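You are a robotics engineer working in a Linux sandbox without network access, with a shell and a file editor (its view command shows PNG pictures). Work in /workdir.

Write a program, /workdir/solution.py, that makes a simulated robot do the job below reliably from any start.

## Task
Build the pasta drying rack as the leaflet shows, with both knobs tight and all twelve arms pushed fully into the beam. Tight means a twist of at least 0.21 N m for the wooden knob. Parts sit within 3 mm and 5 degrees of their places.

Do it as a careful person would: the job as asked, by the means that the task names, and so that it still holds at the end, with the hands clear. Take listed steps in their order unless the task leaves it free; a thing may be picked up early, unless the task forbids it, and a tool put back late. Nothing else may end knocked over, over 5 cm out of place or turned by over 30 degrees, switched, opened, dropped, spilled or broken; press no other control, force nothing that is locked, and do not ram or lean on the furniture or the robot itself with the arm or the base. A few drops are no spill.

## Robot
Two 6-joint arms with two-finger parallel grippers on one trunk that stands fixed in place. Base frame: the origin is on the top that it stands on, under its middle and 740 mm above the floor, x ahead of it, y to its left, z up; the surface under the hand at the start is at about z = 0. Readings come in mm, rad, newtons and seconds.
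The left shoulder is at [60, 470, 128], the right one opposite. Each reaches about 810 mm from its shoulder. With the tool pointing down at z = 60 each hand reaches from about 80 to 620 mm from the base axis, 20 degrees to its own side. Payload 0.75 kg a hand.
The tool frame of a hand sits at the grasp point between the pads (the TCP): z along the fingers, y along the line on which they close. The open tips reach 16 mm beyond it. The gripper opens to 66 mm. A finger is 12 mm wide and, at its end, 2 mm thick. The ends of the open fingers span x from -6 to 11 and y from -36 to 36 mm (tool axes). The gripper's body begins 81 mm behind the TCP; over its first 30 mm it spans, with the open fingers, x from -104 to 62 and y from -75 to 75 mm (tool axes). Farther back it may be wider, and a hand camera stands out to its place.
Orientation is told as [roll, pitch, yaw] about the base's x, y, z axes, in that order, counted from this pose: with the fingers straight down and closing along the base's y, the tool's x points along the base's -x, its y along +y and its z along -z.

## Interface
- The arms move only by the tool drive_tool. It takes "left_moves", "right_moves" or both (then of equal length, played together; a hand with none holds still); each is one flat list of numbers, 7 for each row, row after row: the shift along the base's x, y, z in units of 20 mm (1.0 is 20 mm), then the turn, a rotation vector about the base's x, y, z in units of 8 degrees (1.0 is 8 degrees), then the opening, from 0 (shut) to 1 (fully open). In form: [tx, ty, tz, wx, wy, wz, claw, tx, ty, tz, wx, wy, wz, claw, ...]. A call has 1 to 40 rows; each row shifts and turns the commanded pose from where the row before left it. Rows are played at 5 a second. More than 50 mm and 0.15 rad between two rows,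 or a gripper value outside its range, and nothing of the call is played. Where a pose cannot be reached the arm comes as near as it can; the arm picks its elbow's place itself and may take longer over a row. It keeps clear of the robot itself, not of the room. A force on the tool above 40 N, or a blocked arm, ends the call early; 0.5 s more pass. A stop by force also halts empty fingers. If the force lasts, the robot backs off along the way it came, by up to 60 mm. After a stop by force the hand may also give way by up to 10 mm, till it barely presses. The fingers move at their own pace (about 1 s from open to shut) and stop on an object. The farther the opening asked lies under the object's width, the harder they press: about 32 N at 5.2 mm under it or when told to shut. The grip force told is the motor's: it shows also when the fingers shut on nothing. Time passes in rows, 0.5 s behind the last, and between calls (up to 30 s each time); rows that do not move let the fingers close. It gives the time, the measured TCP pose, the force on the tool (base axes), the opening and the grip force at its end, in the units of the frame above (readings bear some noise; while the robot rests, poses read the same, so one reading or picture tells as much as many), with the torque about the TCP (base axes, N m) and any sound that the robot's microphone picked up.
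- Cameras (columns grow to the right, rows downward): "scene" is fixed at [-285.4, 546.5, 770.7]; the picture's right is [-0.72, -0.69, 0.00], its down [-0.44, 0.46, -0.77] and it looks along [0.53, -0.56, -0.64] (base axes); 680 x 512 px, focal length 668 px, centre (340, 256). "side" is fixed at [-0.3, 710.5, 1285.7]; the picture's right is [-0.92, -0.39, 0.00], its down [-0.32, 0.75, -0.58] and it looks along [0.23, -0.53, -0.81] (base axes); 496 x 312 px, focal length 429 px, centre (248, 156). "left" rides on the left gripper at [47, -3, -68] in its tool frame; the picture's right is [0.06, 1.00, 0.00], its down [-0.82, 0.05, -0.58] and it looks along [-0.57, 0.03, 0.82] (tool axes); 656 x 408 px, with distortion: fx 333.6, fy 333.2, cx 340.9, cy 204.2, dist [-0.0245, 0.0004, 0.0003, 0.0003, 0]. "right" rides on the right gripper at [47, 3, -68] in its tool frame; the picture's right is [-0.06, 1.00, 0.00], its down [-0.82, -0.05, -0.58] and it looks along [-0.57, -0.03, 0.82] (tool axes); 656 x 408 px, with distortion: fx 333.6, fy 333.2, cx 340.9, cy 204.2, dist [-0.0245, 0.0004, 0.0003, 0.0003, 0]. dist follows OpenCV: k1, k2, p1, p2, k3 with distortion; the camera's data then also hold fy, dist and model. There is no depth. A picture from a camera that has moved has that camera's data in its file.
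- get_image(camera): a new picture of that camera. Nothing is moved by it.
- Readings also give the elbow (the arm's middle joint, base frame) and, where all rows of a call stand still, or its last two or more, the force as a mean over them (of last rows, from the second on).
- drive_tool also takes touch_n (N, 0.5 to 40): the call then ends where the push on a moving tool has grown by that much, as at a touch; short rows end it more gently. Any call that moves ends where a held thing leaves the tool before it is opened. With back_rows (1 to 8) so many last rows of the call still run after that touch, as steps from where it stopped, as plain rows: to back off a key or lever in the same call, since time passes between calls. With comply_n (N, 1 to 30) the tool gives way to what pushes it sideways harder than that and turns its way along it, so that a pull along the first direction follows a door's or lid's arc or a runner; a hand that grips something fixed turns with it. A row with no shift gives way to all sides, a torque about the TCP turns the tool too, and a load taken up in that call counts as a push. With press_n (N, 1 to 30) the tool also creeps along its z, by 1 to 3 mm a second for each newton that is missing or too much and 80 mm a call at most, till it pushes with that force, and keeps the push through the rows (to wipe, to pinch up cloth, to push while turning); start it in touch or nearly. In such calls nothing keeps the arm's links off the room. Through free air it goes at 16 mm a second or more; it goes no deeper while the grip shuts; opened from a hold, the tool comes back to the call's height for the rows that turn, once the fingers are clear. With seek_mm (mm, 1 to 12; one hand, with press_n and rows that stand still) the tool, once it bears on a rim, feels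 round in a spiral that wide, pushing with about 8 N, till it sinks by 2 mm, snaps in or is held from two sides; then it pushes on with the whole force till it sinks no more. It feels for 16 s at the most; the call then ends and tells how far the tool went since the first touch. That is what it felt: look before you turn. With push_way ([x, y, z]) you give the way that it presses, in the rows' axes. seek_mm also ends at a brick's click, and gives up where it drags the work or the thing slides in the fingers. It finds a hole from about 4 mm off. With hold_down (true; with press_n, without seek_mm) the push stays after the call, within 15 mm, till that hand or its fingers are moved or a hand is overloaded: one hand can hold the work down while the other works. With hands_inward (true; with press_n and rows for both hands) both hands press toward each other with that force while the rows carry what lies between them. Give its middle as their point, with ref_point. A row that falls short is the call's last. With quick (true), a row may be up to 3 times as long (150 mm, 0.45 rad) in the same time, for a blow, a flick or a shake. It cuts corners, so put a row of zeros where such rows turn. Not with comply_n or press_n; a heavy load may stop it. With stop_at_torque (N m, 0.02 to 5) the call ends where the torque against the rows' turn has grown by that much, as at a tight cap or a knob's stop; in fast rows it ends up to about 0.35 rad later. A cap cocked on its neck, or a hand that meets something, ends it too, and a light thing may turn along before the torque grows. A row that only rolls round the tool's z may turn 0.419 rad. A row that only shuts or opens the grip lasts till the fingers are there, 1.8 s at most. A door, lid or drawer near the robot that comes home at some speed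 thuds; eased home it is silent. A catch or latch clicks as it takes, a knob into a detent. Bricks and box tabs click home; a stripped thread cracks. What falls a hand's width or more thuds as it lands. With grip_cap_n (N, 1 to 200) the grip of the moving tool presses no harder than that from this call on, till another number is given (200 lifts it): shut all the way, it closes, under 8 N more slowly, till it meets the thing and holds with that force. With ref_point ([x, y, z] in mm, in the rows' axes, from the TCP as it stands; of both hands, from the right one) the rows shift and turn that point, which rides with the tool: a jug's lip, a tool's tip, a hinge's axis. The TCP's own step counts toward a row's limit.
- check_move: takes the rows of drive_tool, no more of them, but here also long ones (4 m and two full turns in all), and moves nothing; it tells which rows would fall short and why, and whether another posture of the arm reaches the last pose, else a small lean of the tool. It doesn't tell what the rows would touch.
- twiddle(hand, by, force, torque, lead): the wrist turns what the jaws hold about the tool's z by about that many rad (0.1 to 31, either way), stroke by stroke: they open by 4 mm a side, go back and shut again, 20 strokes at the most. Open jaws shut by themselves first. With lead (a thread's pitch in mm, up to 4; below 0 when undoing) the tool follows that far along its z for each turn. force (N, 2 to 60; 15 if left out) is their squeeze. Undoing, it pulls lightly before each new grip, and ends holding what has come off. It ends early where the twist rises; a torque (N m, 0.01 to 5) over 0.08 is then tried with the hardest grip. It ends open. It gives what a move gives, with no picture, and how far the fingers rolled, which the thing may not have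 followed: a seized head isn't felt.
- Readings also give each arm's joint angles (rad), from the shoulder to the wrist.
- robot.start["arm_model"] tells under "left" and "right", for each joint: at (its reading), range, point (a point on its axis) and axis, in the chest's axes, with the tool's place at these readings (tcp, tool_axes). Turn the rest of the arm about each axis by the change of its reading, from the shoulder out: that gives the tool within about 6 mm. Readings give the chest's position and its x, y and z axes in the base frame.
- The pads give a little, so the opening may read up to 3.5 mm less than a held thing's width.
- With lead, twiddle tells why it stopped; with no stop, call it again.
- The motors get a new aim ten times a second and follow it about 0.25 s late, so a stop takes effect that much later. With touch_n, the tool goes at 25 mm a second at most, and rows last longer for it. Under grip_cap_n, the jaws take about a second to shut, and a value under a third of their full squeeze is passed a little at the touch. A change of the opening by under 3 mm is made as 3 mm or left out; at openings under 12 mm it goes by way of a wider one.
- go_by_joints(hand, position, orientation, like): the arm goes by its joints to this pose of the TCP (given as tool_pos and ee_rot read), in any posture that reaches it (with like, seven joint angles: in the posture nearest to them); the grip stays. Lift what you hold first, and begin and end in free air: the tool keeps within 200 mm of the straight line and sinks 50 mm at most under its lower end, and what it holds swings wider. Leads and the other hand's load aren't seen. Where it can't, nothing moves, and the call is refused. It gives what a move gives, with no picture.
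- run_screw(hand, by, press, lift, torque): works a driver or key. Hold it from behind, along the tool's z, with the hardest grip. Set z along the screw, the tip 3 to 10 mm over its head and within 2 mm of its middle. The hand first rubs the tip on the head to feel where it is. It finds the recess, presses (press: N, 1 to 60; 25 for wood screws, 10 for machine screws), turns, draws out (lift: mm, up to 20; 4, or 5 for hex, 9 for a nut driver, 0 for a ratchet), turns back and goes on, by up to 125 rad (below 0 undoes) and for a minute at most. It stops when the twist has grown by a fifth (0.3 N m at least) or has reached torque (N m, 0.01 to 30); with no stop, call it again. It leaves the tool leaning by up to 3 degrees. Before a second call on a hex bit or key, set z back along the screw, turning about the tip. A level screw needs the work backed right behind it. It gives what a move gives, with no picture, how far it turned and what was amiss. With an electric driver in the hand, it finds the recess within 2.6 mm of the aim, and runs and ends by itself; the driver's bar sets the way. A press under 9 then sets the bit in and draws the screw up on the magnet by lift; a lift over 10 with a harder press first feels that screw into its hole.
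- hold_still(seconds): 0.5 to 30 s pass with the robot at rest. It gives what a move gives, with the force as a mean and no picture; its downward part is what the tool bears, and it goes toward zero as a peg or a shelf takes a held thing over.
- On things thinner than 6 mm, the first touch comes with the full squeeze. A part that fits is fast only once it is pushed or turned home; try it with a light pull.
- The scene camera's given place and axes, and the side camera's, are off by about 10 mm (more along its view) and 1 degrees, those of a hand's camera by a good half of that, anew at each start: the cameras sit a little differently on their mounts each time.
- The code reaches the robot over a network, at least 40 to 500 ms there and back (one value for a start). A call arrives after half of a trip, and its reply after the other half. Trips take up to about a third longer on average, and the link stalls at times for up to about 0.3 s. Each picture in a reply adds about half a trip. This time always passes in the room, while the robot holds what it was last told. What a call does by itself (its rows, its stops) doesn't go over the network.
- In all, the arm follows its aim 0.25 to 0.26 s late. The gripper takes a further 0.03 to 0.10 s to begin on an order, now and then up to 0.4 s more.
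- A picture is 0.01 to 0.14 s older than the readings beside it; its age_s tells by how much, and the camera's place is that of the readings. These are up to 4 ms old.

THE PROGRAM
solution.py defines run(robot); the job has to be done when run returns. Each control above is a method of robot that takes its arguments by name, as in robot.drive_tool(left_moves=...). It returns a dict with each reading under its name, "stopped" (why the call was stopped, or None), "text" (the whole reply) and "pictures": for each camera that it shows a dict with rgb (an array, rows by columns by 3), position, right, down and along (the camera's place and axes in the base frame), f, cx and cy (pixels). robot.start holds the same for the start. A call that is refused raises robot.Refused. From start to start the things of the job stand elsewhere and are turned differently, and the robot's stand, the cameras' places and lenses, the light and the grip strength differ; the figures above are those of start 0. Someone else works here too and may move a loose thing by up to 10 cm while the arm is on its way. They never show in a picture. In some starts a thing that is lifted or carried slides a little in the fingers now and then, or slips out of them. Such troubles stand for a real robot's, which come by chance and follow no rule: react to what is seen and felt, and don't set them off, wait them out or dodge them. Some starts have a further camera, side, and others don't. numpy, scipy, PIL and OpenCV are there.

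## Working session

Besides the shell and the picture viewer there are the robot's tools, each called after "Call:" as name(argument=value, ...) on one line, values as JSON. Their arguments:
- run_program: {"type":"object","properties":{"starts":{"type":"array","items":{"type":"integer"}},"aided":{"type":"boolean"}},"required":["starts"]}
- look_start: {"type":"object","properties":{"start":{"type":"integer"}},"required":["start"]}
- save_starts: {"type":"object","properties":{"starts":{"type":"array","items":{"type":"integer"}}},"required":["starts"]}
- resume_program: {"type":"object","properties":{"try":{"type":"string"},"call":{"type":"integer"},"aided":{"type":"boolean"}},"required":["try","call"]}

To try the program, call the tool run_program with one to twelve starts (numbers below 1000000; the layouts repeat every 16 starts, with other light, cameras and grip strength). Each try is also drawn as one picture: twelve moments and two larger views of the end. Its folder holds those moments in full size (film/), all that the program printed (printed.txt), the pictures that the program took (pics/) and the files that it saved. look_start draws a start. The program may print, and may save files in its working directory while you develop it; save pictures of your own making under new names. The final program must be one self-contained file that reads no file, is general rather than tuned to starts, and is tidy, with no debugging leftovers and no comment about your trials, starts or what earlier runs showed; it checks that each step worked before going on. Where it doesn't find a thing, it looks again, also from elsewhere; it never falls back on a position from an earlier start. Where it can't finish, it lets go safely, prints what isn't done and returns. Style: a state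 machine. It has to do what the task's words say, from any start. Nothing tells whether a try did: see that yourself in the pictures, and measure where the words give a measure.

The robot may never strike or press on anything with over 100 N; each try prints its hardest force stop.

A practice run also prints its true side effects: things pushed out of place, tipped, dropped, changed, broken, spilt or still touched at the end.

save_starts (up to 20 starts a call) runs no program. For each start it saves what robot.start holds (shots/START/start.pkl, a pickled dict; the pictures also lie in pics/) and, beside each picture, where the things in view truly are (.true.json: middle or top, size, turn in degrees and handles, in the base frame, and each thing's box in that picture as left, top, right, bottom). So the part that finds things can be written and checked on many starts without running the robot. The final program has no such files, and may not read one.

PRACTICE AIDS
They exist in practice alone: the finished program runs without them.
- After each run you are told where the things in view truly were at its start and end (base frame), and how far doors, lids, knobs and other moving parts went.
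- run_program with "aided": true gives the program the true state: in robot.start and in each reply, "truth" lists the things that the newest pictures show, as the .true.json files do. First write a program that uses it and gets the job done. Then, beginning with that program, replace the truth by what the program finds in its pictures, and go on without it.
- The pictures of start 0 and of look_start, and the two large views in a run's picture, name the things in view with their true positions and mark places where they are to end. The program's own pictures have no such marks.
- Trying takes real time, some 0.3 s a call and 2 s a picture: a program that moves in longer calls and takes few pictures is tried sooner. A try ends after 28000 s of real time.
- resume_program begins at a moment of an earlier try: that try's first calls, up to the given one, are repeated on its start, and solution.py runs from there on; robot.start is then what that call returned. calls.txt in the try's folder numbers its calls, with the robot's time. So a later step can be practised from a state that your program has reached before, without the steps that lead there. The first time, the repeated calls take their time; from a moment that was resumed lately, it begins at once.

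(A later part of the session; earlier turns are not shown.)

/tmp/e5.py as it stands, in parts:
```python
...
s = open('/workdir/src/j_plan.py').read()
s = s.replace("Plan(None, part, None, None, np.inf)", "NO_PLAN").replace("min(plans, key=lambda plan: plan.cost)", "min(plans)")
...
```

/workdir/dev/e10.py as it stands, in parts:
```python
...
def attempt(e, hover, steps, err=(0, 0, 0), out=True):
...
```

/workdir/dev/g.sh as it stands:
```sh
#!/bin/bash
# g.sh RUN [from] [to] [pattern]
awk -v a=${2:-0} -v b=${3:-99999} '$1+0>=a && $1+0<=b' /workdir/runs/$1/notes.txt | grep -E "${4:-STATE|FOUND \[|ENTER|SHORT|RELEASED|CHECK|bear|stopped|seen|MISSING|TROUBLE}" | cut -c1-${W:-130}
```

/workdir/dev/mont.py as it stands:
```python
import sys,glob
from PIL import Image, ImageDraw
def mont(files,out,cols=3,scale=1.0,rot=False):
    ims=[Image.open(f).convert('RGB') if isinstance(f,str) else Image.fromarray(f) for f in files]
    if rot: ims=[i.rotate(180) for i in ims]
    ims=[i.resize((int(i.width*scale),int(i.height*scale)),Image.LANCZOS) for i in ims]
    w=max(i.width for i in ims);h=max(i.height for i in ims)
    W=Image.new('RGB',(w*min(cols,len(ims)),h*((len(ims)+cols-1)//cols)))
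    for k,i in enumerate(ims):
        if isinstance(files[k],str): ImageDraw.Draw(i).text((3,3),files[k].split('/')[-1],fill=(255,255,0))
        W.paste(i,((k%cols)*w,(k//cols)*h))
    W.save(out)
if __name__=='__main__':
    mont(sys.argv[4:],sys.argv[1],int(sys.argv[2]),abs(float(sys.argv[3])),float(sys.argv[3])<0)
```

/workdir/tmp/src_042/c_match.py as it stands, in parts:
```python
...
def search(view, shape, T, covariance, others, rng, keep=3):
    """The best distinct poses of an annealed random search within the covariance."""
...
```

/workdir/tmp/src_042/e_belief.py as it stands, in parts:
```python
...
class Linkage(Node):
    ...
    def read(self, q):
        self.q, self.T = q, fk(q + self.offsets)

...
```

```bash
cd /workdir && for r in 33 42 43; do echo == $r; grep -B1 "TROUBLE a move" runs/042_start$r/notes.txt | grep drive_tool | head -3 | cut -c1-420; done; for r in 32 33 34 35 36 37 38 39 40 41 42 43; do echo "== $r: $(grep TROUBLE runs/042_start$r/notes.txt | cut -c1-60 | sed 's/TROUBLE //' | tr '\n' ';' | cut -c1-420)"; done
```

```text
== 33
982 drive_tool {'right_moves': 1} t1732.8 p[220.8, -524.7, 33.5] F[2.1, 1.4, 3.9] M[-0.11, 0.24, -0.18] gap27.9 right hand out of reach, approached as far as the arm can: row 1 (row 1: the arm would meet the robot's body; short by 4.0 mm and 0.0 rad)
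1115 drive_tool {'right_moves': 1} t1961.1 p[221.5, -525.3, 33.8] F[-0.3, 2.1, 3.8] M[-0.11, 0.26, -0.16] gap28.0 right hand out of reach, approached as far as the arm can: row 1 (row 1: the arm would meet the robot's body; short by 4.0 mm and 0.0 rad)
1127 drive_tool {'right_moves': 1} t1985.6 p[221.7, -525.2, 34.0] F[0.4, 2.2, 4.3] M[-0.11, 0.21, -0.17] gap28.0 right hand out of reach, approached as far as the arm can: row 1 (row 1: the arm would meet the robot's body; short by 4.0 mm and 0.0 rad)
== 42
959 drive_tool {'right_moves': 5} t1577.0 p[226.6, -582.9, 33.4] F[2.0, 1.2, 6.1] M[-0.08, 0.27, -0.25] gap27.9 right hand out of reach, approached as far as the arm can: row 4 (row 4: the arm would meet the robot's body; short by 4.0 mm and 0.0 rad)
969 drive_tool {'right_moves': 5} t1597.3 p[227.9, -583.6, 31.6] F[1.4, 1.1, 5.5] M[-0.09, 0.25, -0.19] gap27.9 right hand out of reach, approached as far as the arm can: row 4 (row 4: the arm would meet the robot's body; short by 4.0 mm and 0.0 rad)
980 drive_tool {'right_moves': 5} t1627.5 p[226.8, -582.2, 32.9] F[2.6, 2.1, 4.6] M[-0.12, 0.25, -0.21] gap27.9 right hand out of reach, approached as far as the arm can: row 4 (row 4: the arm would meet the robot's body; short by 4.0 mm and 0.0 rad)
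== 43
1121 drive_tool {'right_moves': 5} t1998.2 p[224.4, -553.8, 67.5] F[0.9, 2.0, 5.4] M[0.0, 0.24, -0.17] gap27.9 right hand out of reach, approached as far as the arm can: row 3 (row 3: the arm would meet the robot's body; short by 7.0 mm and 0.0 rad)
1127 drive_tool {'right_moves': 5} t2014.3 p[222.3, -553.1, 67.8] F[0.9, 1.3, 5.2] M[0.01, 0.21, -0.21] gap27.9 right hand out of reach, approached as far as the arm can: row 3 (row 3: the arm would meet the robot's body; short by 9.0 mm and 0.0 rad)
1134 drive_tool {'right_moves': 5} t2033.0 p[223.4, -554.6, 67.3] F[0.9, 1.7, 5.2] M[0.02, 0.15, -0.18] gap27.9 right hand out of reach, approached as far as the arm can: row 3 (row 3: the arm would meet the robot's body; short by 7.0 mm and 0.0 rad)
== 32: 
== 33: 62 the foot is not where it was;220 the post does not go in;982 a move fell short;1115 a move fell short;1127 a move fell short;1140 a move fell short;1153 a move fell short;1165 a move fell short;1177 a move fell short;1190 a move fell short;1203 a move fell short;
== 34: 260 the beam is not where it was;
== 35: 142 the post is not in its seat;198 the post is not where it should be;205 stopped in row 5 (left hand): the force on the t;211 stopped in row 4 (left hand): the force on the t;218 stopped in row 2 (left hand): the force on the t;225 stopped in row 4 (left hand): the force on the t;232 stopped in row 1 (left hand): the force on the t;248 the post is not where it was;
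== 36: 189 the post is not where it was;596 the arm does not lie in the fingers as it should;694 the arm is not where it was;702 the arm is not where it was;
== 37: 410 a part is nowhere to be seen: knob;
== 38: 47 the foot is not where it was;997 the arm does not lie in the fingers as it should;1023 the arm does not lie in the fingers as it shoul;
== 39: 211 stopped in row 6 (left hand): the held thing lef;
== 40: 42 the foot is not where it was;142 no free way for the right arm;165 no free way for the right arm;1000 no hand can take the arm;1005 no hand can take the arm;1013 no hand can take the arm;1019 no hand can take the arm;1027 a move fell short;1033 a move fell short;1040 a move fell short;1043 no hand can take the arm;
== 41: 130 stopped in row 6 (right hand): the held thing le;1050 the arm does not go in;
== 42: 959 a move fell short;969 a move fell short;980 a move fell short;991 a move fell short;1001 a move fell short;1011 a move fell short;1022 a move fell short;1033 a move fell short;
== 43: 99 something keeps the fingers from the foot;175 the post is not where it was;820 the arm does not go in;925 the arm is not where it was;1121 a move fell short;1127 a move fell short;1134 a move fell short;1141 a move fell short;1147 a move fell short;1153 a move fell short;1160 a move fell short;1167 a move fell short;
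```

```bash
cd /workdir && W=140 dev/g.sh 042_start35 120 200 | head -60
```

```text
120   bear [ 2.5  2.5 -2.5] (-12, 12, 0) (0.15, 0.15, 0) [1.4 3.9 -1.4 | -11.9 12.4 -0.3]
121   bear [ 3  3 -3] (0, 0, 0) (0.15, 0.15, -0.5) [5.1 3.0 1.0 | -0.1 -0.8 0.2]
122   bear [ 1.5  1.5 -4. ] (0, 0, 3) (0, 0, -1) [4.8 3.4 0.9 | 0.1 -1.5 3.5]
123   bear [ 1  1 -4] (0, 0, -3) (0, 0, -1) [4.0 0.5 0.9 | 0.1 -1.4 -2.7]
124   bear [ 0  0 -6] (0, 0, 0) (0, 0, -2) [3.7 1.1 1.0 | 0.2 -1.3 0.1]
126   seen [1.2 -1.9 -3.7 | -0.7 -0.9 -0.2]
126 ENTER post [1.2 -1.9 -3.7 | -0.7 -0.9 -0.2]
126 STATE fasten post 2
127   bear [ 1.2 -1.9 -7.7] (0, 0, 0) (0, 0, -1.0) [0.9 -1.3 -4.0 | -0.3 -0.3 -0.0]
128   bear [ 0.9 -1.3 -8. ] (0, 0, 0) (0, 0, -5.0) [0.9 -1.0 -3.9 | -0.7 -1.5 1.3]
128 SHORT 18.130169582914597
131 STATE check post 2
133 CHECK post False [0.0 0.0 0.0 | 0.0 0.0 0.0] short 0.0 +- 4.0 False
136 CHECK post False [0.0 0.0 0.0 | 0.0 0.0 0.0] short 0.0 +- 4.0 False
139 CHECK post False [8.8 0.0 0.0 | 0.0 0.0 0.0] short 8.8 +- 4.0 False
142 CHECK post False [8.8 0.0 0.0 | 0.0 0.0 0.0] short 8.8 +- 4.0 False
142 TROUBLE the post is not in its seat
142 STATE recover post 2
145 STATE choose post 2
145 STATE search post 2
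148 STATE choose post 2
148 STATE search post 2
151 STATE choose post 2
151 STATE search post 2
153 STATE choose post 2
153 STATE search post 2
156 STATE choose post 2
156 STATE fetch post 2
165 STATE insert post 2
169   seen [5.0 11.8 28.1 | -12.0 10.5 -0.1]
172   seen [-11.5 -3.5 23.2 | -12.2 13.7 -0.1]
175   bear [-4.  -4.  -2.5] (-12, 12, 0) (0, 0, 0) [-8.5 -4.7 21.7 | -13.2 14.0 -0.1]
176   bear [ 2.5  2.5 -2.5] (-12, 12, 0) (0.15, 0.15, 0) [3.1 -4.5 18.4 | -13.9 13.3 0.1]
177   bear [ 3  3 -3] (0, 0, 0) (0.15, 0.15, -0.5) [-1.4 -4.0 19.7 | -1.6 2.1 0.6]
178   bear [ 1.5  1.5 -4. ] (0, 0, 3) (0, 0, -1) [-0.0 -3.1 19.6 | -1.5 1.6 3.2]
179   bear [ 1  1 -4] (0, 0, -3) (0, 0, -1) [-2.3 -6.3 19.3 | -0.9 1.9 -2.1]
180   bear [ 0  0 -6] (0, 0, 0) (0, 0, -2) [-2.0 -5.2 18.7 | -2.1 1.5 -0.1]
182   seen [-21.6 -4.4 21.2 | -1.9 10.9 0.3]
182 ENTER post [-21.6 -4.4 21.2 | -1.9 10.9 0.3]
183   bear [-21.6  -4.4  12. ] (0, 0, 0) (0, 0, 0) [-24.7 -5.8 21.7 | -0.1 1.1 0.3]
185   seen [-22.6 -5.3 22.1 | 0.3 0.6 0.1]
188   seen [-17.0 -5.2 23.0 | -13.7 17.9 -0.6]
191   bear [-4.  -4.  -2.5] (-12, 12, 0) (0, 0, 0) [-3.3 -3.9 -7.4 | -11.9 11.3 -0.2]
192   bear [ 2.5  2.5 -2.5] (-12, 12, 0) (0.15, 0.15, 0) [3.4 0.8 -6.7 | -12.6 11.3 -0.6]
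193   bear [ 3  3 -3] (0, 0, 0) (0.15, 0.15, -0.5) [1.8 5.8 -3.6 | 0.2 -0.4 -0.0]
194   bear [ 1.5  1.5 -4. ] (0, 0, 3) (0, 0, -1) [2.1 1.3 -1.7 | -0.5 -0.4 2.5]
195   bear [ 1  1 -4] (0, 0, -3) (0, 0, -1) [2.1 -1.2 -3.6 | -0.5 -0.3 -3.2]
196   bear [ 0  0 -6] (0, 0, 0) (0, 0, -2) [0.9 -0.9 -3.9 | -0.9 -0.6 -0.3]
198   seen [0.9 -0.8 -3.9 | -0.9 -0.6 -0.7]
198 TROUBLE the post is not where it should be
198 STATE recover post 2
```

```bash
cd /workdir && W=140 dev/g.sh 042_start35 100 133 'STATE|follow (left|right) (post|base)|seen|bear|settle' | head -50; cd runs/042_start35; ls v01[0-3]*.jpg | tr '\n' ' '; python3 ../../dev/mont.py /workdir/tmp/m.jpg 3 0.5 $(ls v01[1-3]*.jpg | head -9)
```

```text
102   follow right base 10 n88 s0.96 p0.81 e1.00 ok  [-0.2 -0.3 -0.4 | -0.0 -0.1 0.1] chi 1
102   follow right post 13 n101 s0.98 p0.98 e0.88 ok  [0.0 -0.1 0.3 | -0.0 0.0 -0.1] chi 2
103   settle right [-1.4 0.2 -0.6 | -0.3 -0.2 -0.1]
104   follow right base 10 n41 s0.94 p1.00 e1.00 ok  [0.4 -0.9 0.6 | 0.0 0.1 -0.2] chi 12
104   follow right post 13 n100 s0.98 p0.96 e0.79 ok  [0.1 0.4 0.1 | -0.0 -0.0 0.1] chi 1
106   follow right post 13 n91 s0.96 p0.96 e1.00 ok  [-0.2 0.1 0.3 | -0.0 0.1 0.0] chi 3
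106   settle right [-0.8 -0.7 -1.3 | -0.2 0.4 0.0]
107   settle right [0.8 0.5 0.5 | 0.2 -0.1 0.0]
109 STATE insert post 2
112   follow left base 10 n251 s0.94 p0.88 e1.00 ok  [0.1 0.5 0.1 | 0.1 0.1 0.1] chi 1
112   follow left post 13 n137 s0.96 p0.96 e1.00 ok  [0.8 1.1 2.2 | 0.5 -0.7 0.0] chi 7
113   follow right post 12 n71 s0.99 p0.96 e0.79 ok  [-0.1 0.9 1.7 | 0.4 0.1 0.2] chi 6
113   follow right base 10 n54 s1.00 p1.00 e1.00 ok  [-0.1 -0.7 0.2 | -0.0 -0.0 0.0] chi 3
113   follow right post 13 n66 s0.93 p0.85 e0.81 ok  [-0.2 -0.1 -1.4 | 0.1 0.7 0.1] chi 8
113   seen [1.2 -0.1 30.2 | -12.1 11.8 0.5]
115   follow left base 10 n239 s0.93 p0.89 e1.00 ok  [-0.1 0.1 0.2 | -0.1 0.0 -0.0] chi 2
115   follow left post 13 n143 s0.97 p0.99 e0.97 ok  [0.1 0.3 0.6 | 0.0 -0.2 -0.0] chi 4
116   follow right post 12 n80 s0.98 p0.97 e1.00 ok  [0.3 0.3 1.0 | 0.2 0.1 0.2] chi 7
116   follow right base 10 n40 s1.00 p1.00 e9.00 ok  [0.1 -0.7 0.2 | -0.0 -0.0 -0.0] chi 4
116   follow right post 13 n69 s0.97 p0.93 e0.90 ok  [-0.2 -0.1 -0.3 | -0.0 0.2 0.0] chi 4
116   seen [-6.3 -6.0 8.3 | -12.4 12.3 0.4]
116   settle right [2.1 2.2 0.7 | 0.4 -0.3 -0.4]
117   settle right [-0.2 0.2 2.1 | -0.0 -0.1 0.4]
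118   settle right [0.7 0.8 2.7 | 0.2 -0.2 0.1]
119   bear [-4.  -4.  -2.5] (-12, 12, 0) (0, 0, 0) [-3.0 -3.1 -0.2 | -12.0 11.7 -0.0]
120   bear [ 2.5  2.5 -2.5] (-12, 12, 0) (0.15, 0.15, 0) [1.4 3.9 -1.4 | -11.9 12.4 -0.3]
121   bear [ 3  3 -3] (0, 0, 0) (0.15, 0.15, -0.5) [5.1 3.0 1.0 | -0.1 -0.8 0.2]
122   bear [ 1.5  1.5 -4. ] (0, 0, 3) (0, 0, -1) [4.8 3.4 0.9 | 0.1 -1.5 3.5]
123   bear [ 1  1 -4] (0, 0, -3) (0, 0, -1) [4.0 0.5 0.9 | 0.1 -1.4 -2.7]
124   bear [ 0  0 -6] (0, 0, 0) (0, 0, -2) [3.7 1.1 1.0 | 0.2 -1.3 0.1]
125   follow left base 10 n223 s0.93 p0.86 e1.00 ok  [0.6 1.3 -0.1 | -0.2 0.0 0.4] chi 6
125   follow left post 13 n127 s0.94 p0.94 e1.00 ok  [-0.1 1.3 1.4 | 0.0 0.3 -0.3] chi 8
126   follow right post 12 n52 s0.99 p1.00 e1.00 ok  [0.1 -0.7 -0.8 | -0.1 0.1 -0.1] chi 3
126   follow right base 10 n82 s0.89 p0.89 e0.11 ok  [-0.1 -0.7 -0.0 | -0.0 -0.0 0.1] chi 2
126   follow right post 13 n61 s0.97 p0.98 e0.92 ok WIDER [-4.7 0.0 -0.6 | -0.1 0.8 -0.3] chi 3
126   seen [1.2 -1.9 -3.7 | -0.7 -0.9 -0.2]
126 STATE fasten post 2
127   bear [ 1.2 -1.9 -7.7] (0, 0, 0) (0, 0, -1.0) [0.9 -1.3 -4.0 | -0.3 -0.3 -0.0]
128   bear [ 0.9 -1.3 -8. ] (0, 0, 0) (0, 0, -5.0) [0.9 -1.0 -3.9 | -0.7 -1.5 1.3]
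131 STATE check post 2
133   follow left base 10 n215 s0.91 p0.83 e1.00 ok  [-0.0 0.5 -0.1 | 0.0 -0.0 0.1] chi 0
133   follow left post 13 n138 s0.70 p0.37 e0.74 NO  [8.5 9.8 -8.0 | -2.7 3.5 4.6] chi 21
v0102_right.jpg v0104_right.jpg v0106_right.jpg v0112_left.jpg v0113_right.jpg v0115_left.jpg v0116_right.jpg v0125_left.jpg v0126_right.jpg v0133_left.jpg v0136_right.jpg v0139_left.jpg 
```

View /workdir/tmp/m.jpg

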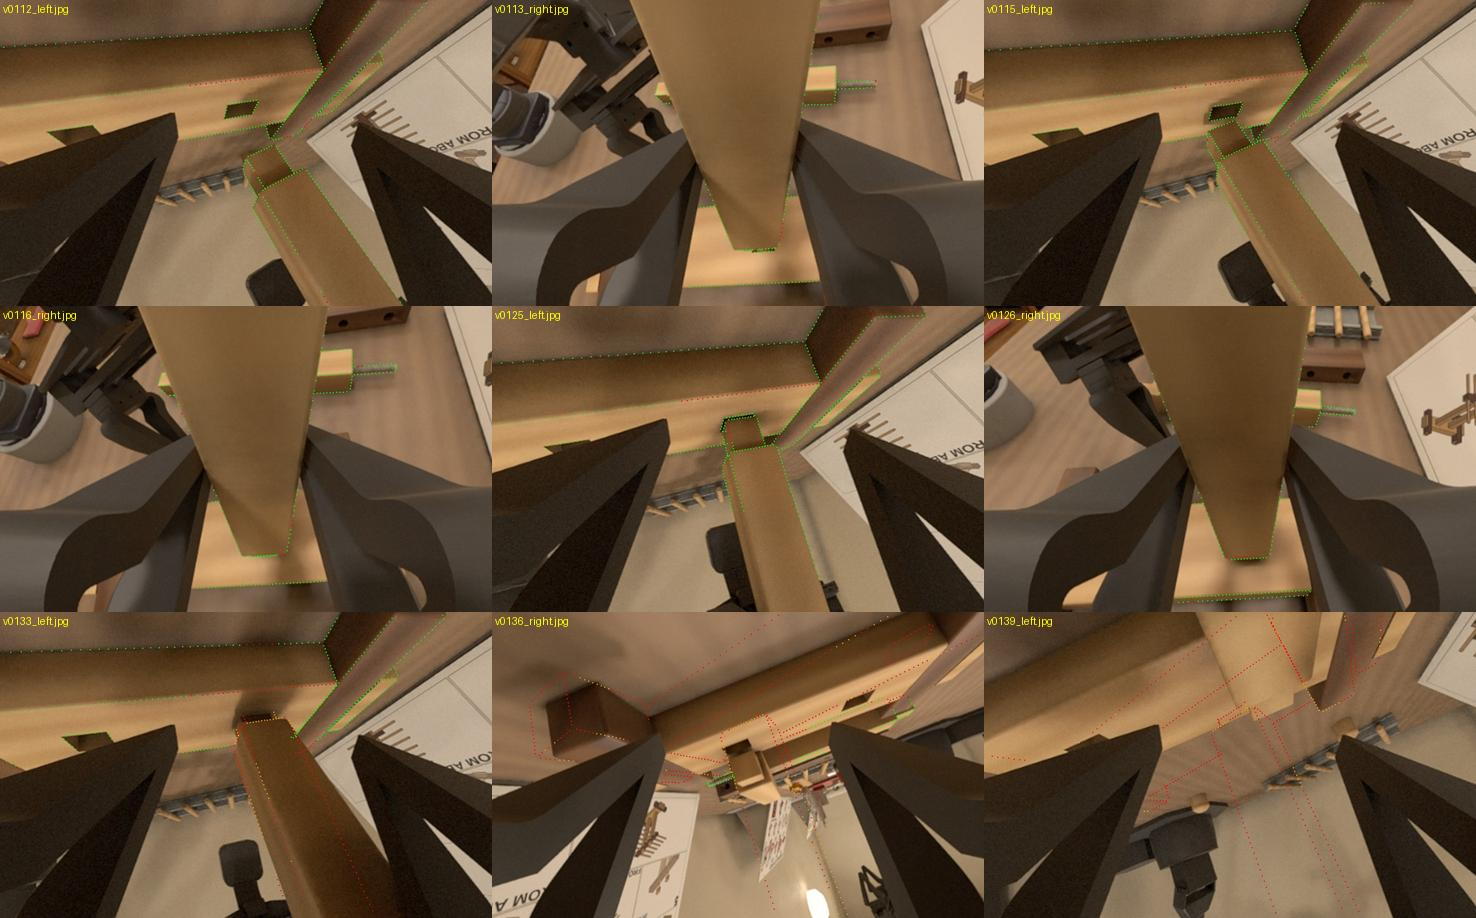

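```bash
cd /workdir && cat > dev/st.py <<'E'
import sys, glob, re, collections
C = collections.defaultdict(list)
for d in sorted(sum((glob.glob(f'/workdir/runs/{r}_start*') for r in sys.argv[1:]), [])):
    n = 0
    for l in open(d + '/notes.txt'):
        w = l.split()
        if len(w) < 2: continue
        if w[1] == 'STATE' and w[2] == 'insert': n = 0; kind = w[3]; at = w[0]
        elif w[1] == 'ENTER': n += 1
        elif w[1] == 'STATE' and w[2] in ('fasten', 'recover') and n:
            C[kind].append((n + (w[2] == 'recover') * 0.5, d.split('start')[1] + ':' + at)); n = 0
        elif w[1] == 'SHORT': C['short ' + kind].append((round(float(w[2])), ''))
for k, v in C.items():
    print(k, sorted(collections.Counter(n for n, _ in v).items()), [f'{w}({n})' for n, w in v if n > 1 and w])
E
python3 dev/st.py 042; for x in "33 62" "34 260" "36 189" "36 596" "36 694" "36 702" "38 47" "38 997" "38 1023" "40 42" "43 175" "43 925"; do set -- $x; echo "$x: $(W=110 dev/g.sh 042_start$1 $2 $2 follow | tail -1)"; done; cd runs; python3 ../dev/mont.py /workdir/tmp/m.jpg 4 0.4 042_start33/v0062* 042_start34/v0260* 042_start36/v0189* 042_start36/v0596* 042_start36/v0694* 042_start36/v0702* 042_start38/v0047* 042_start38/v0997* 042_start38/v1023* 042_start40/v0042* 042_start43/v0175* 042_start43/v0925*
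```

```text
foot [(1.0, 23), (2.0, 1)] ['39:99(2.0)']
post [(1.0, 17), (1.5, 1), (2.0, 5), (3.0, 1), (4.5, 1)] ['33:155(4.5)', '33:242(2.0)', '33:287(2.0)', '35:165(1.5)', '36:134(3.0)', '41:145(2.0)', '42:137(2.0)', '43:191(2.0)']
short post [(-2, 2), (-1, 4), (0, 9), (1, 7), (18, 1)] []
beam [(1.0, 9), (2.0, 1), (3.0, 1)] ['32:277(2.0)', '41:273(3.0)']
short beam [(1, 3), (2, 2), (10, 1), (21, 1), (23, 1), (24, 1), (28, 1), (31, 1)] []
knob [(1.0, 16), (2.0, 4), (3.0, 1), (4.0, 1)] ['37:301(2.0)', '37:456(3.0)', '38:397(4.0)', '40:344(2.0)', '41:332(2.0)', '41:455(2.0)']
arm [(1.0, 119), (2.0, 8), (4.5, 2)] ['32:925(2.0)', '36:776(2.0)', '36:1015(2.0)', '41:733(2.0)', '41:929(4.5)', '41:1072(2.0)', '42:610(2.0)', '42:711(2.0)', '43:759(4.5)', '43:940(2.0)']
33 62: 62   follow right foot 15 n110 s0.87 p0.84 e0.00 ok  [-0.6 0.0 0.5 | -0.0 0.0 0.0] chi 2
34 260: 260   follow left beam 11 n108 s0.88 p0.87 e0.00 ok  [0.4 0.4 -0.2 | 0.0 0.0 -0.1] chi 2
36 189: 189   follow right post 12 n100 s0.38 p0.28 e0.00 NO  [0.1 0.6 -0.1 | -0.0 -0.1 -0.1] chi 4
36 596: 596   follow left arm 25 n37 s0.80 p0.61 e0.29 ok  [-0.1 -0.3 -0.3 | -0.0 -0.4 1.0] chi 5
36 694: 694   follow left arm 27 n69 s0.96 p0.93 e0.38 ok  [0.0 -0.1 0.2 | -0.0 0.0 0.1] chi 1
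36 702: 702   follow left arm 31 n71 s0.87 p0.67 e0.12 ok  [0.3 -0.4 0.9 | -0.0 -0.3 0.4] chi 8
38 47: 47   follow right foot 15 n113 s0.23 p0.00 e0.00 NO  [-0.2 -0.2 -0.3 | 0.0 0.1 0.0] chi 4
38 997: 997   follow right arm 16 n45 s0.80 p0.61 e9.00 ok  [-0.1 0.1 -0.6 | -0.0 0.8 -0.2] chi 2
38 1023: 1023   follow right arm 16 n45 s0.87 p0.53 e0.00 ok  [-0.1 0.1 -0.3 | 0.0 0.8 -0.0] chi 1
40 42: 42   follow right foot 14 n105 s0.14 p0.00 e0.00 NO  [-0.0 0.7 0.3 | -0.0 0.0 0.0] chi 3
43 175: 175   follow right post 11 n98 s0.17 p0.00 e0.00 NO  [-0.3 1.6 -0.0 | -0.0 0.0 -0.1] chi 5
43 925: 925   follow right arm 18 n71 s0.94 p0.85 e0.33 ok  [-0.1 0.0 0.0 | -0.0 0.1 0.0] chi 2
```

View /workdir/tmp/m.jpg

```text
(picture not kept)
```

```bash
cd /workdir && cat > dev/tr.py <<'E'
"""tr.py KIND RUN[:start,..] [fail]: one line per entry attempt."""
import sys, glob, re
kind, run = sys.argv[1:3]; only = len(sys.argv) > 3
for d in sorted(glob.glob(f'/workdir/runs/{run}*')):
    L = open(d + '/notes.txt').read().split('\n'); steps = []; hand = ''
    for i, l in enumerate(L):
        w = l.split()
        if len(w) < 2: continue
        if w[1] == 'settle': steps = []; hand = w[2][0]
        if w[1] == 'bear': steps.append(re.findall(r'\[([^\[\]|]*) \|', l)[-1])
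        if w[1] == 'ENTER' and w[2] == kind:
            nxt = next(x.split()[1:3] for x in L[i + 1:] if re.search('STATE|ENTER', x))
            ok = nxt == ['STATE', 'fasten']
            f = lambda s: ','.join('%.0f' % float(v) for v in s.split()[:2]) + ',%.1f' % float(s.split()[2])
            if not (only and ok): print(d[-2:], w[0], hand, 'ok' if ok else 'NO', ' '.join(map(f, steps)), '=>', l[l.index('['):])
E
python3 dev/tr.py post 042
```

```text
32 183 r ok -4,-2,-2.4 1,0,-2.3 4,2,-4.6 => [-0.9 0.9 -7.3 | -0.0 1.5 0.8]
32 217 r ok -4,-4,-3.4 2,0,-2.8 4,2,-4.3 1,2,-5.0 => [0.3 1.1 -4.2 | 0.7 1.0 1.7]
33 170 r NO -3,-5,-1.0 2,2,-0.5 3,2,0.3 3,1,0.0 3,0,-0.1 0,-2,0.0 => [1.9 1.7 0.5 | 0.6 -0.8 0.2]
33 186 r NO -6,-4,-0.7 1,2,0.5 3,2,-0.2 2,2,-0.2 2,1,-0.5 -1,-0,-0.7 => [-0.5 5.4 -2.2 | 1.9 0.1 0.5]
33 202 r NO -3,-3,0.8 5,4,0.2 5,2,0.1 4,2,-0.5 4,0,-0.5 3,1,-0.3 => [2.3 0.3 0.2 | -0.1 -1.2 0.5]
33 217 r NO -4,-5,-1.2 2,3,-1.4 5,3,-0.4 5,2,-0.2 4,0,-0.5 4,0,-0.4 => [2.4 -1.7 0.1 | 0.1 -1.2 -0.0]
33 257 r NO -3,-2,-3.4 1,3,-0.8 3,3,-0.1 2,2,0.4 3,1,0.0 1,-1,0.0 => [2.0 3.2 0.6 | 1.2 -0.3 0.7]
33 268 r ok -4,-3,-3.5 -0,2,-1.9 2,5,-7.2 => [-0.4 0.5 -9.0 | -0.1 0.9 0.6]
33 302 l NO -6,-5,0.9 2,2,-0.7 1,3,0.1 -0,3,-0.2 -0,1,-0.2 -1,2,-0.4 => [2.2 1.7 0.2 | -0.2 -0.9 -0.8]
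33 315 l ok -4,-5,-3.1 2,0,-2.8 4,2,-3.6 1,2,-3.9 4,0,-8.2 => [-0.1 -1.7 -9.9 | -0.2 0.9 -2.6]
34 178 r ok -4,-4,-1.6 0,-1,-1.4 2,1,-4.8 => [0.7 0.4 -4.4 | -0.8 0.3 -0.3]
34 216 r ok -2,-4,-1.7 -0,0,-2.0 1,2,-4.0 1,2,-4.1 2,4,-5.7 => [-0.1 0.2 -5.7 | -0.6 0.4 -0.7]
35 126 r ok -3,-3,-0.2 1,4,-1.4 5,3,1.0 5,3,0.9 4,0,0.9 4,1,1.0 => [1.2 -1.9 -3.7 | -0.7 -0.9 -0.2]
35 182 l NO -8,-5,21.7 3,-4,18.4 -1,-4,19.7 -0,-3,19.6 -2,-6,19.3 -2,-5,18.7 => [-21.6 -4.4 21.2 | -1.9 10.9 0.3]
36 149 r NO -4,-3,-1.8 1,4,-0.8 2,4,-0.3 1,3,-0.4 2,2,-0.4 1,0,-0.5 => [1.9 3.9 0.5 | 1.6 -0.6 -0.1]
36 163 r NO -6,-3,-2.5 1,2,-1.1 2,4,-0.5 1,3,-0.6 2,1,-0.3 0,-0,-1.2 => [1.2 2.9 0.4 | 2.0 -0.2 0.2]
36 176 r ok -4,-4,-3.8 1,3,-3.8 2,3,-5.6 => [-0.7 -0.5 -7.5 | -1.6 0.0 0.0]
36 224 l ok -3,-4,-3.3 3,2,-0.4 2,2,1.5 1,2,0.3 4,-2,-8.1 => [3.2 -1.9 -9.0 | -0.6 -0.2 -1.9]
37 149 r ok -3,-5,-3.4 0,2,-3.2 1,2,-4.2 1,0,-5.4 => [-0.4 1.5 -4.7 | -0.4 0.7 2.4]
37 201 l ok -2,-3,-4.3 -1,3,-6.2 1,5,-6.4 => [0.4 -1.2 -7.9 | -2.0 0.3 -0.2]
38 173 r ok -4,-5,-1.5 0,-0,-1.8 3,0,-3.9 -0,1,-4.4 -2,2,-8.2 => [-0.8 0.6 -7.7 | -1.1 0.9 -0.9]
38 206 r ok -4,-5,-2.4 -0,1,-2.2 1,3,-3.4 1,3,-5.5 => [0.2 0.6 -5.6 | -0.7 -0.2 2.1]
39 169 r ok -4,-5,-3.7 0,-0,-4.1 3,2,-2.1 1,2,-2.5 3,1,-6.2 => [1.2 0.4 -5.4 | 0.8 -0.7 -2.1]
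39 239 l ok -4,-3,-2.7 2,0,-2.9 4,1,-6.0 => [-1.1 -0.5 -9.3 | -1.2 1.9 -0.0]
40 200 l ok -6,-5,-2.2 2,2,-0.5 1,3,-0.0 -0,3,-0.1 -1,-1,-1.2 1,-0,-7.6 => [1.3 -0.5 -7.2 | -1.5 -0.8 -1.0]
40 250 r ok -5,-5,-2.8 -0,-0,-1.9 1,1,-4.7 => [0.8 0.4 -3.9 | -0.5 0.6 -0.3]
41 161 r NO -2,-3,-2.5 5,3,0.1 6,3,0.1 5,3,0.2 3,2,0.1 3,2,0.1 => [3.4 2.9 0.9 | -0.2 0.0 1.2]
41 172 r ok -4,-3,-2.8 -1,-0,-2.9 1,1,-4.7 => [0.2 0.6 -4.5 | -0.4 0.3 0.1]
41 209 r ok -5,-3,-2.7 0,0,-1.4 2,1,-3.2 -0,1,-4.5 -0,2,-6.0 => [-0.5 0.3 -6.0 | -1.0 0.4 -0.8]
42 152 r NO -3,-4,-1.2 5,2,-0.1 6,4,0.3 6,4,0.2 4,2,0.1 4,2,0.1 => [3.9 3.2 0.9 | -0.1 -0.4 0.9]
42 164 r ok -5,-4,-3.2 -0,-0,-1.8 1,1,-6.3 => [0.6 0.6 -5.3 | -0.8 0.9 0.4]
42 196 r ok -4,-5,-3.3 -1,0,-2.7 1,2,-4.4 1,1,-4.7 => [0.4 0.9 -4.4 | 0.2 -0.7 2.3]
43 162 r ok -6,-4,-1.2 0,0,-2.2 2,2,-4.4 4,2,-6.4 => [-0.9 0.7 -8.5 | -0.6 1.5 2.1]
43 207 r NO -5,-7,-0.9 2,0,-0.4 3,3,-0.3 2,3,-0.4 -0,1,-0.8 -0,1,-0.9 => [3.5 1.2 0.8 | -0.5 -2.0 -0.5]
43 219 r ok -4,-5,-2.0 2,1,-1.3 4,2,-3.1 3,3,-5.0 => [0.0 1.0 -5.2 | -0.8 0.7 1.5]
```

```bash
cd /workdir && python3 dev/tr.py knob 042 f; echo; python3 dev/tr.py arm 042 f; echo; python3 dev/tr.py beam 042 f
```

```text
37 318 r NO 3,-0,-2.2 0,2,-2.0 -1,-2,-1.7 -2,-1,-1.7 -1,0,0.1 0,1,-0.3 => [5.0 -2.9 0.2 | -0.1 0.7 0.1]
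37 472 r NO 2,1,-1.0 -1,1,-0.7 -3,0,-0.6 -3,0,-0.6 -2,1,0.0 -0,2,-0.2 => [-0.1 1.5 -0.0 | -0.0 0.5 -0.7]
37 487 r NO 3,-0,-1.7 -1,-0,-1.4 -2,-2,-1.4 -2,-2,-1.5 -2,-1,0.1 1,1,-0.1 => [1.4 0.7 -0.1 | -0.4 0.8 0.7]
38 415 r NO 4,1,0.7 2,2,0.3 0,-0,0.1 -2,2,0.4 -4,0,0.2 -2,1,0.1 => [-1.5 -0.0 0.1 | -0.1 0.5 -0.8]
38 431 r NO 2,1,-0.8 -0,3,-0.1 -3,-1,0.4 -3,1,0.1 -4,1,-0.0 -3,1,-0.0 => [-2.9 2.1 0.1 | -0.4 0.3 0.1]
38 445 r NO 3,-0,-0.3 1,2,-0.9 -2,-1,-0.7 -3,-0,-0.5 -3,-0,0.3 0,1,-0.0 => [0.4 1.9 0.0 | -0.0 0.3 0.3]
40 360 r NO 3,-0,-1.8 1,2,-1.3 -1,-0,-1.5 -2,0,-1.2 -2,-0,0.3 1,1,0.2 => [4.6 -1.0 0.4 | -0.2 0.5 0.1]
41 348 r NO 3,0,-1.1 -0,2,-1.0 -2,-1,-0.7 -3,0,-0.7 -2,1,-0.0 1,1,-0.1 => [-0.7 1.5 0.1 | -0.3 0.4 0.9]
41 470 r NO 3,0,-1.3 0,2,-1.7 -3,-2,-0.1 -3,-0,-0.2 -3,-1,-0.3 -2,1,-0.7 => [-2.0 -1.4 -0.6 | -0.1 0.3 -0.8]

32 939 r NO -3,-0,-4.0 -2,1,-5.5 -1,0,-4.7 -0,0,-5.7 2,-2,-6.6 => [3.1 -4.2 0.3 | -0.0 1.5 -0.7]
36 791 l NO -4,4,-5.6 -1,4,-6.0 1,2,-6.4 4,2,-5.4 3,2,-6.6 => [3.9 1.9 -0.0 | -0.8 1.2 0.4]
36 1030 r NO -4,-0,-4.8 -3,-0,-6.5 -0,-2,-4.9 1,-2,-5.6 2,-1,-6.3 => [2.9 -1.1 0.7 | 0.7 1.6 -0.1]
41 749 l NO -2,2,-2.6 -1,1,-4.1 0,1,-4.3 4,2,-3.7 4,2,-5.4 => [4.2 2.6 0.4 | -0.1 1.0 -0.0]
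41 945 r NO -5,1,-4.8 -4,2,-5.9 -2,-1,-6.1 -0,1,-6.4 0,0,-7.0 => [2.3 0.2 -3.0 | -0.5 1.8 0.1]
41 989 r NO -3,-1,-4.2 -1,0,-5.0 -0,-0,-4.1 3,0,-4.2 2,-0,-5.2 => [3.6 1.7 -2.2 | -0.2 0.8 -0.5]
41 1033 r NO -3,-1,-5.5 -2,0,-6.1 0,-1,-5.5 3,1,-5.5 2,-0,-6.8 => [2.8 0.9 -1.1 | -0.4 1.7 -0.7]
41 1047 r NO -3,-2,-5.0 -1,0,-5.9 -1,-0,-5.1 2,-0,-6.0 2,-0,-7.3 => [3.4 0.2 -1.0 | 0.4 2.0 -0.6]
41 1087 r NO -4,-2,-4.5 -2,0,-6.6 -0,-3,-5.8 2,-1,-5.1 1,-1,-7.0 => [2.3 3.1 1.6 | 0.1 1.7 -0.3]
42 625 l NO -3,1,-3.3 -1,2,-3.8 -1,1,-4.6 0,1,-4.2 1,1,-5.0 => [1.5 0.8 -0.5 | 0.1 1.6 0.2]
42 725 l NO -2,2,-3.5 -1,1,-4.0 0,1,-4.6 2,1,-5.0 3,0,-6.3 => [-1.3 1.5 -5.3 | 0.5 5.8 0.4]
43 773 l NO -1,2,-3.5 -1,1,-4.9 -0,1,-5.1 -0,1,-5.5 3,1,-6.5 => [0.9 1.3 0.2 | -0.4 3.4 0.3]
43 787 l NO -1,2,-2.7 -0,2,-3.6 -0,1,-4.6 1,1,-4.1 2,1,-5.3 => [-0.4 2.0 3.5 | 0.6 5.6 0.3]
43 802 l NO -3,1,-4.5 -2,1,-5.5 -2,1,-6.3 -1,0,-5.2 1,0,-5.8 => [-1.0 1.7 -0.3 | 0.1 5.3 0.2]
43 817 l NO -3,1,-3.8 -3,1,-5.8 -2,0,-5.5 1,-0,-5.4 1,-1,-5.3 => [-1.7 2.2 1.0 | 1.5 7.5 0.2]
43 956 r NO -4,1,-4.4 -4,1,-6.2 -2,-2,-5.2 0,-0,-6.3 1,0,-7.5 => [-0.0 -0.7 0.9 | -0.0 3.4 -0.2]

32 293 r NO 3,1,-2.3 0,2,-2.3 -1,-0,-2.3 -3,1,-2.2 -4,1,-1.9 0,1,-2.3 => [-0.4 0.0 -2.2 | 4.5 0.3 -2.3]
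41 288 r NO 4,2,-1.7 1,3,-1.2 -2,-1,-0.9 -4,1,-1.0 -4,2,-0.4 0,2,-2.1 => [-0.6 0.5 -2.0 | 4.3 0.5 -2.0]
41 302 r NO 3,1,-2.3 1,4,-2.0 -2,-1,-2.2 -4,1,-2.2 -4,-0,-0.3 -0,-0,-2.2 => [-2.2 -1.3 -2.3 | 4.0 0.5 -0.0]
```

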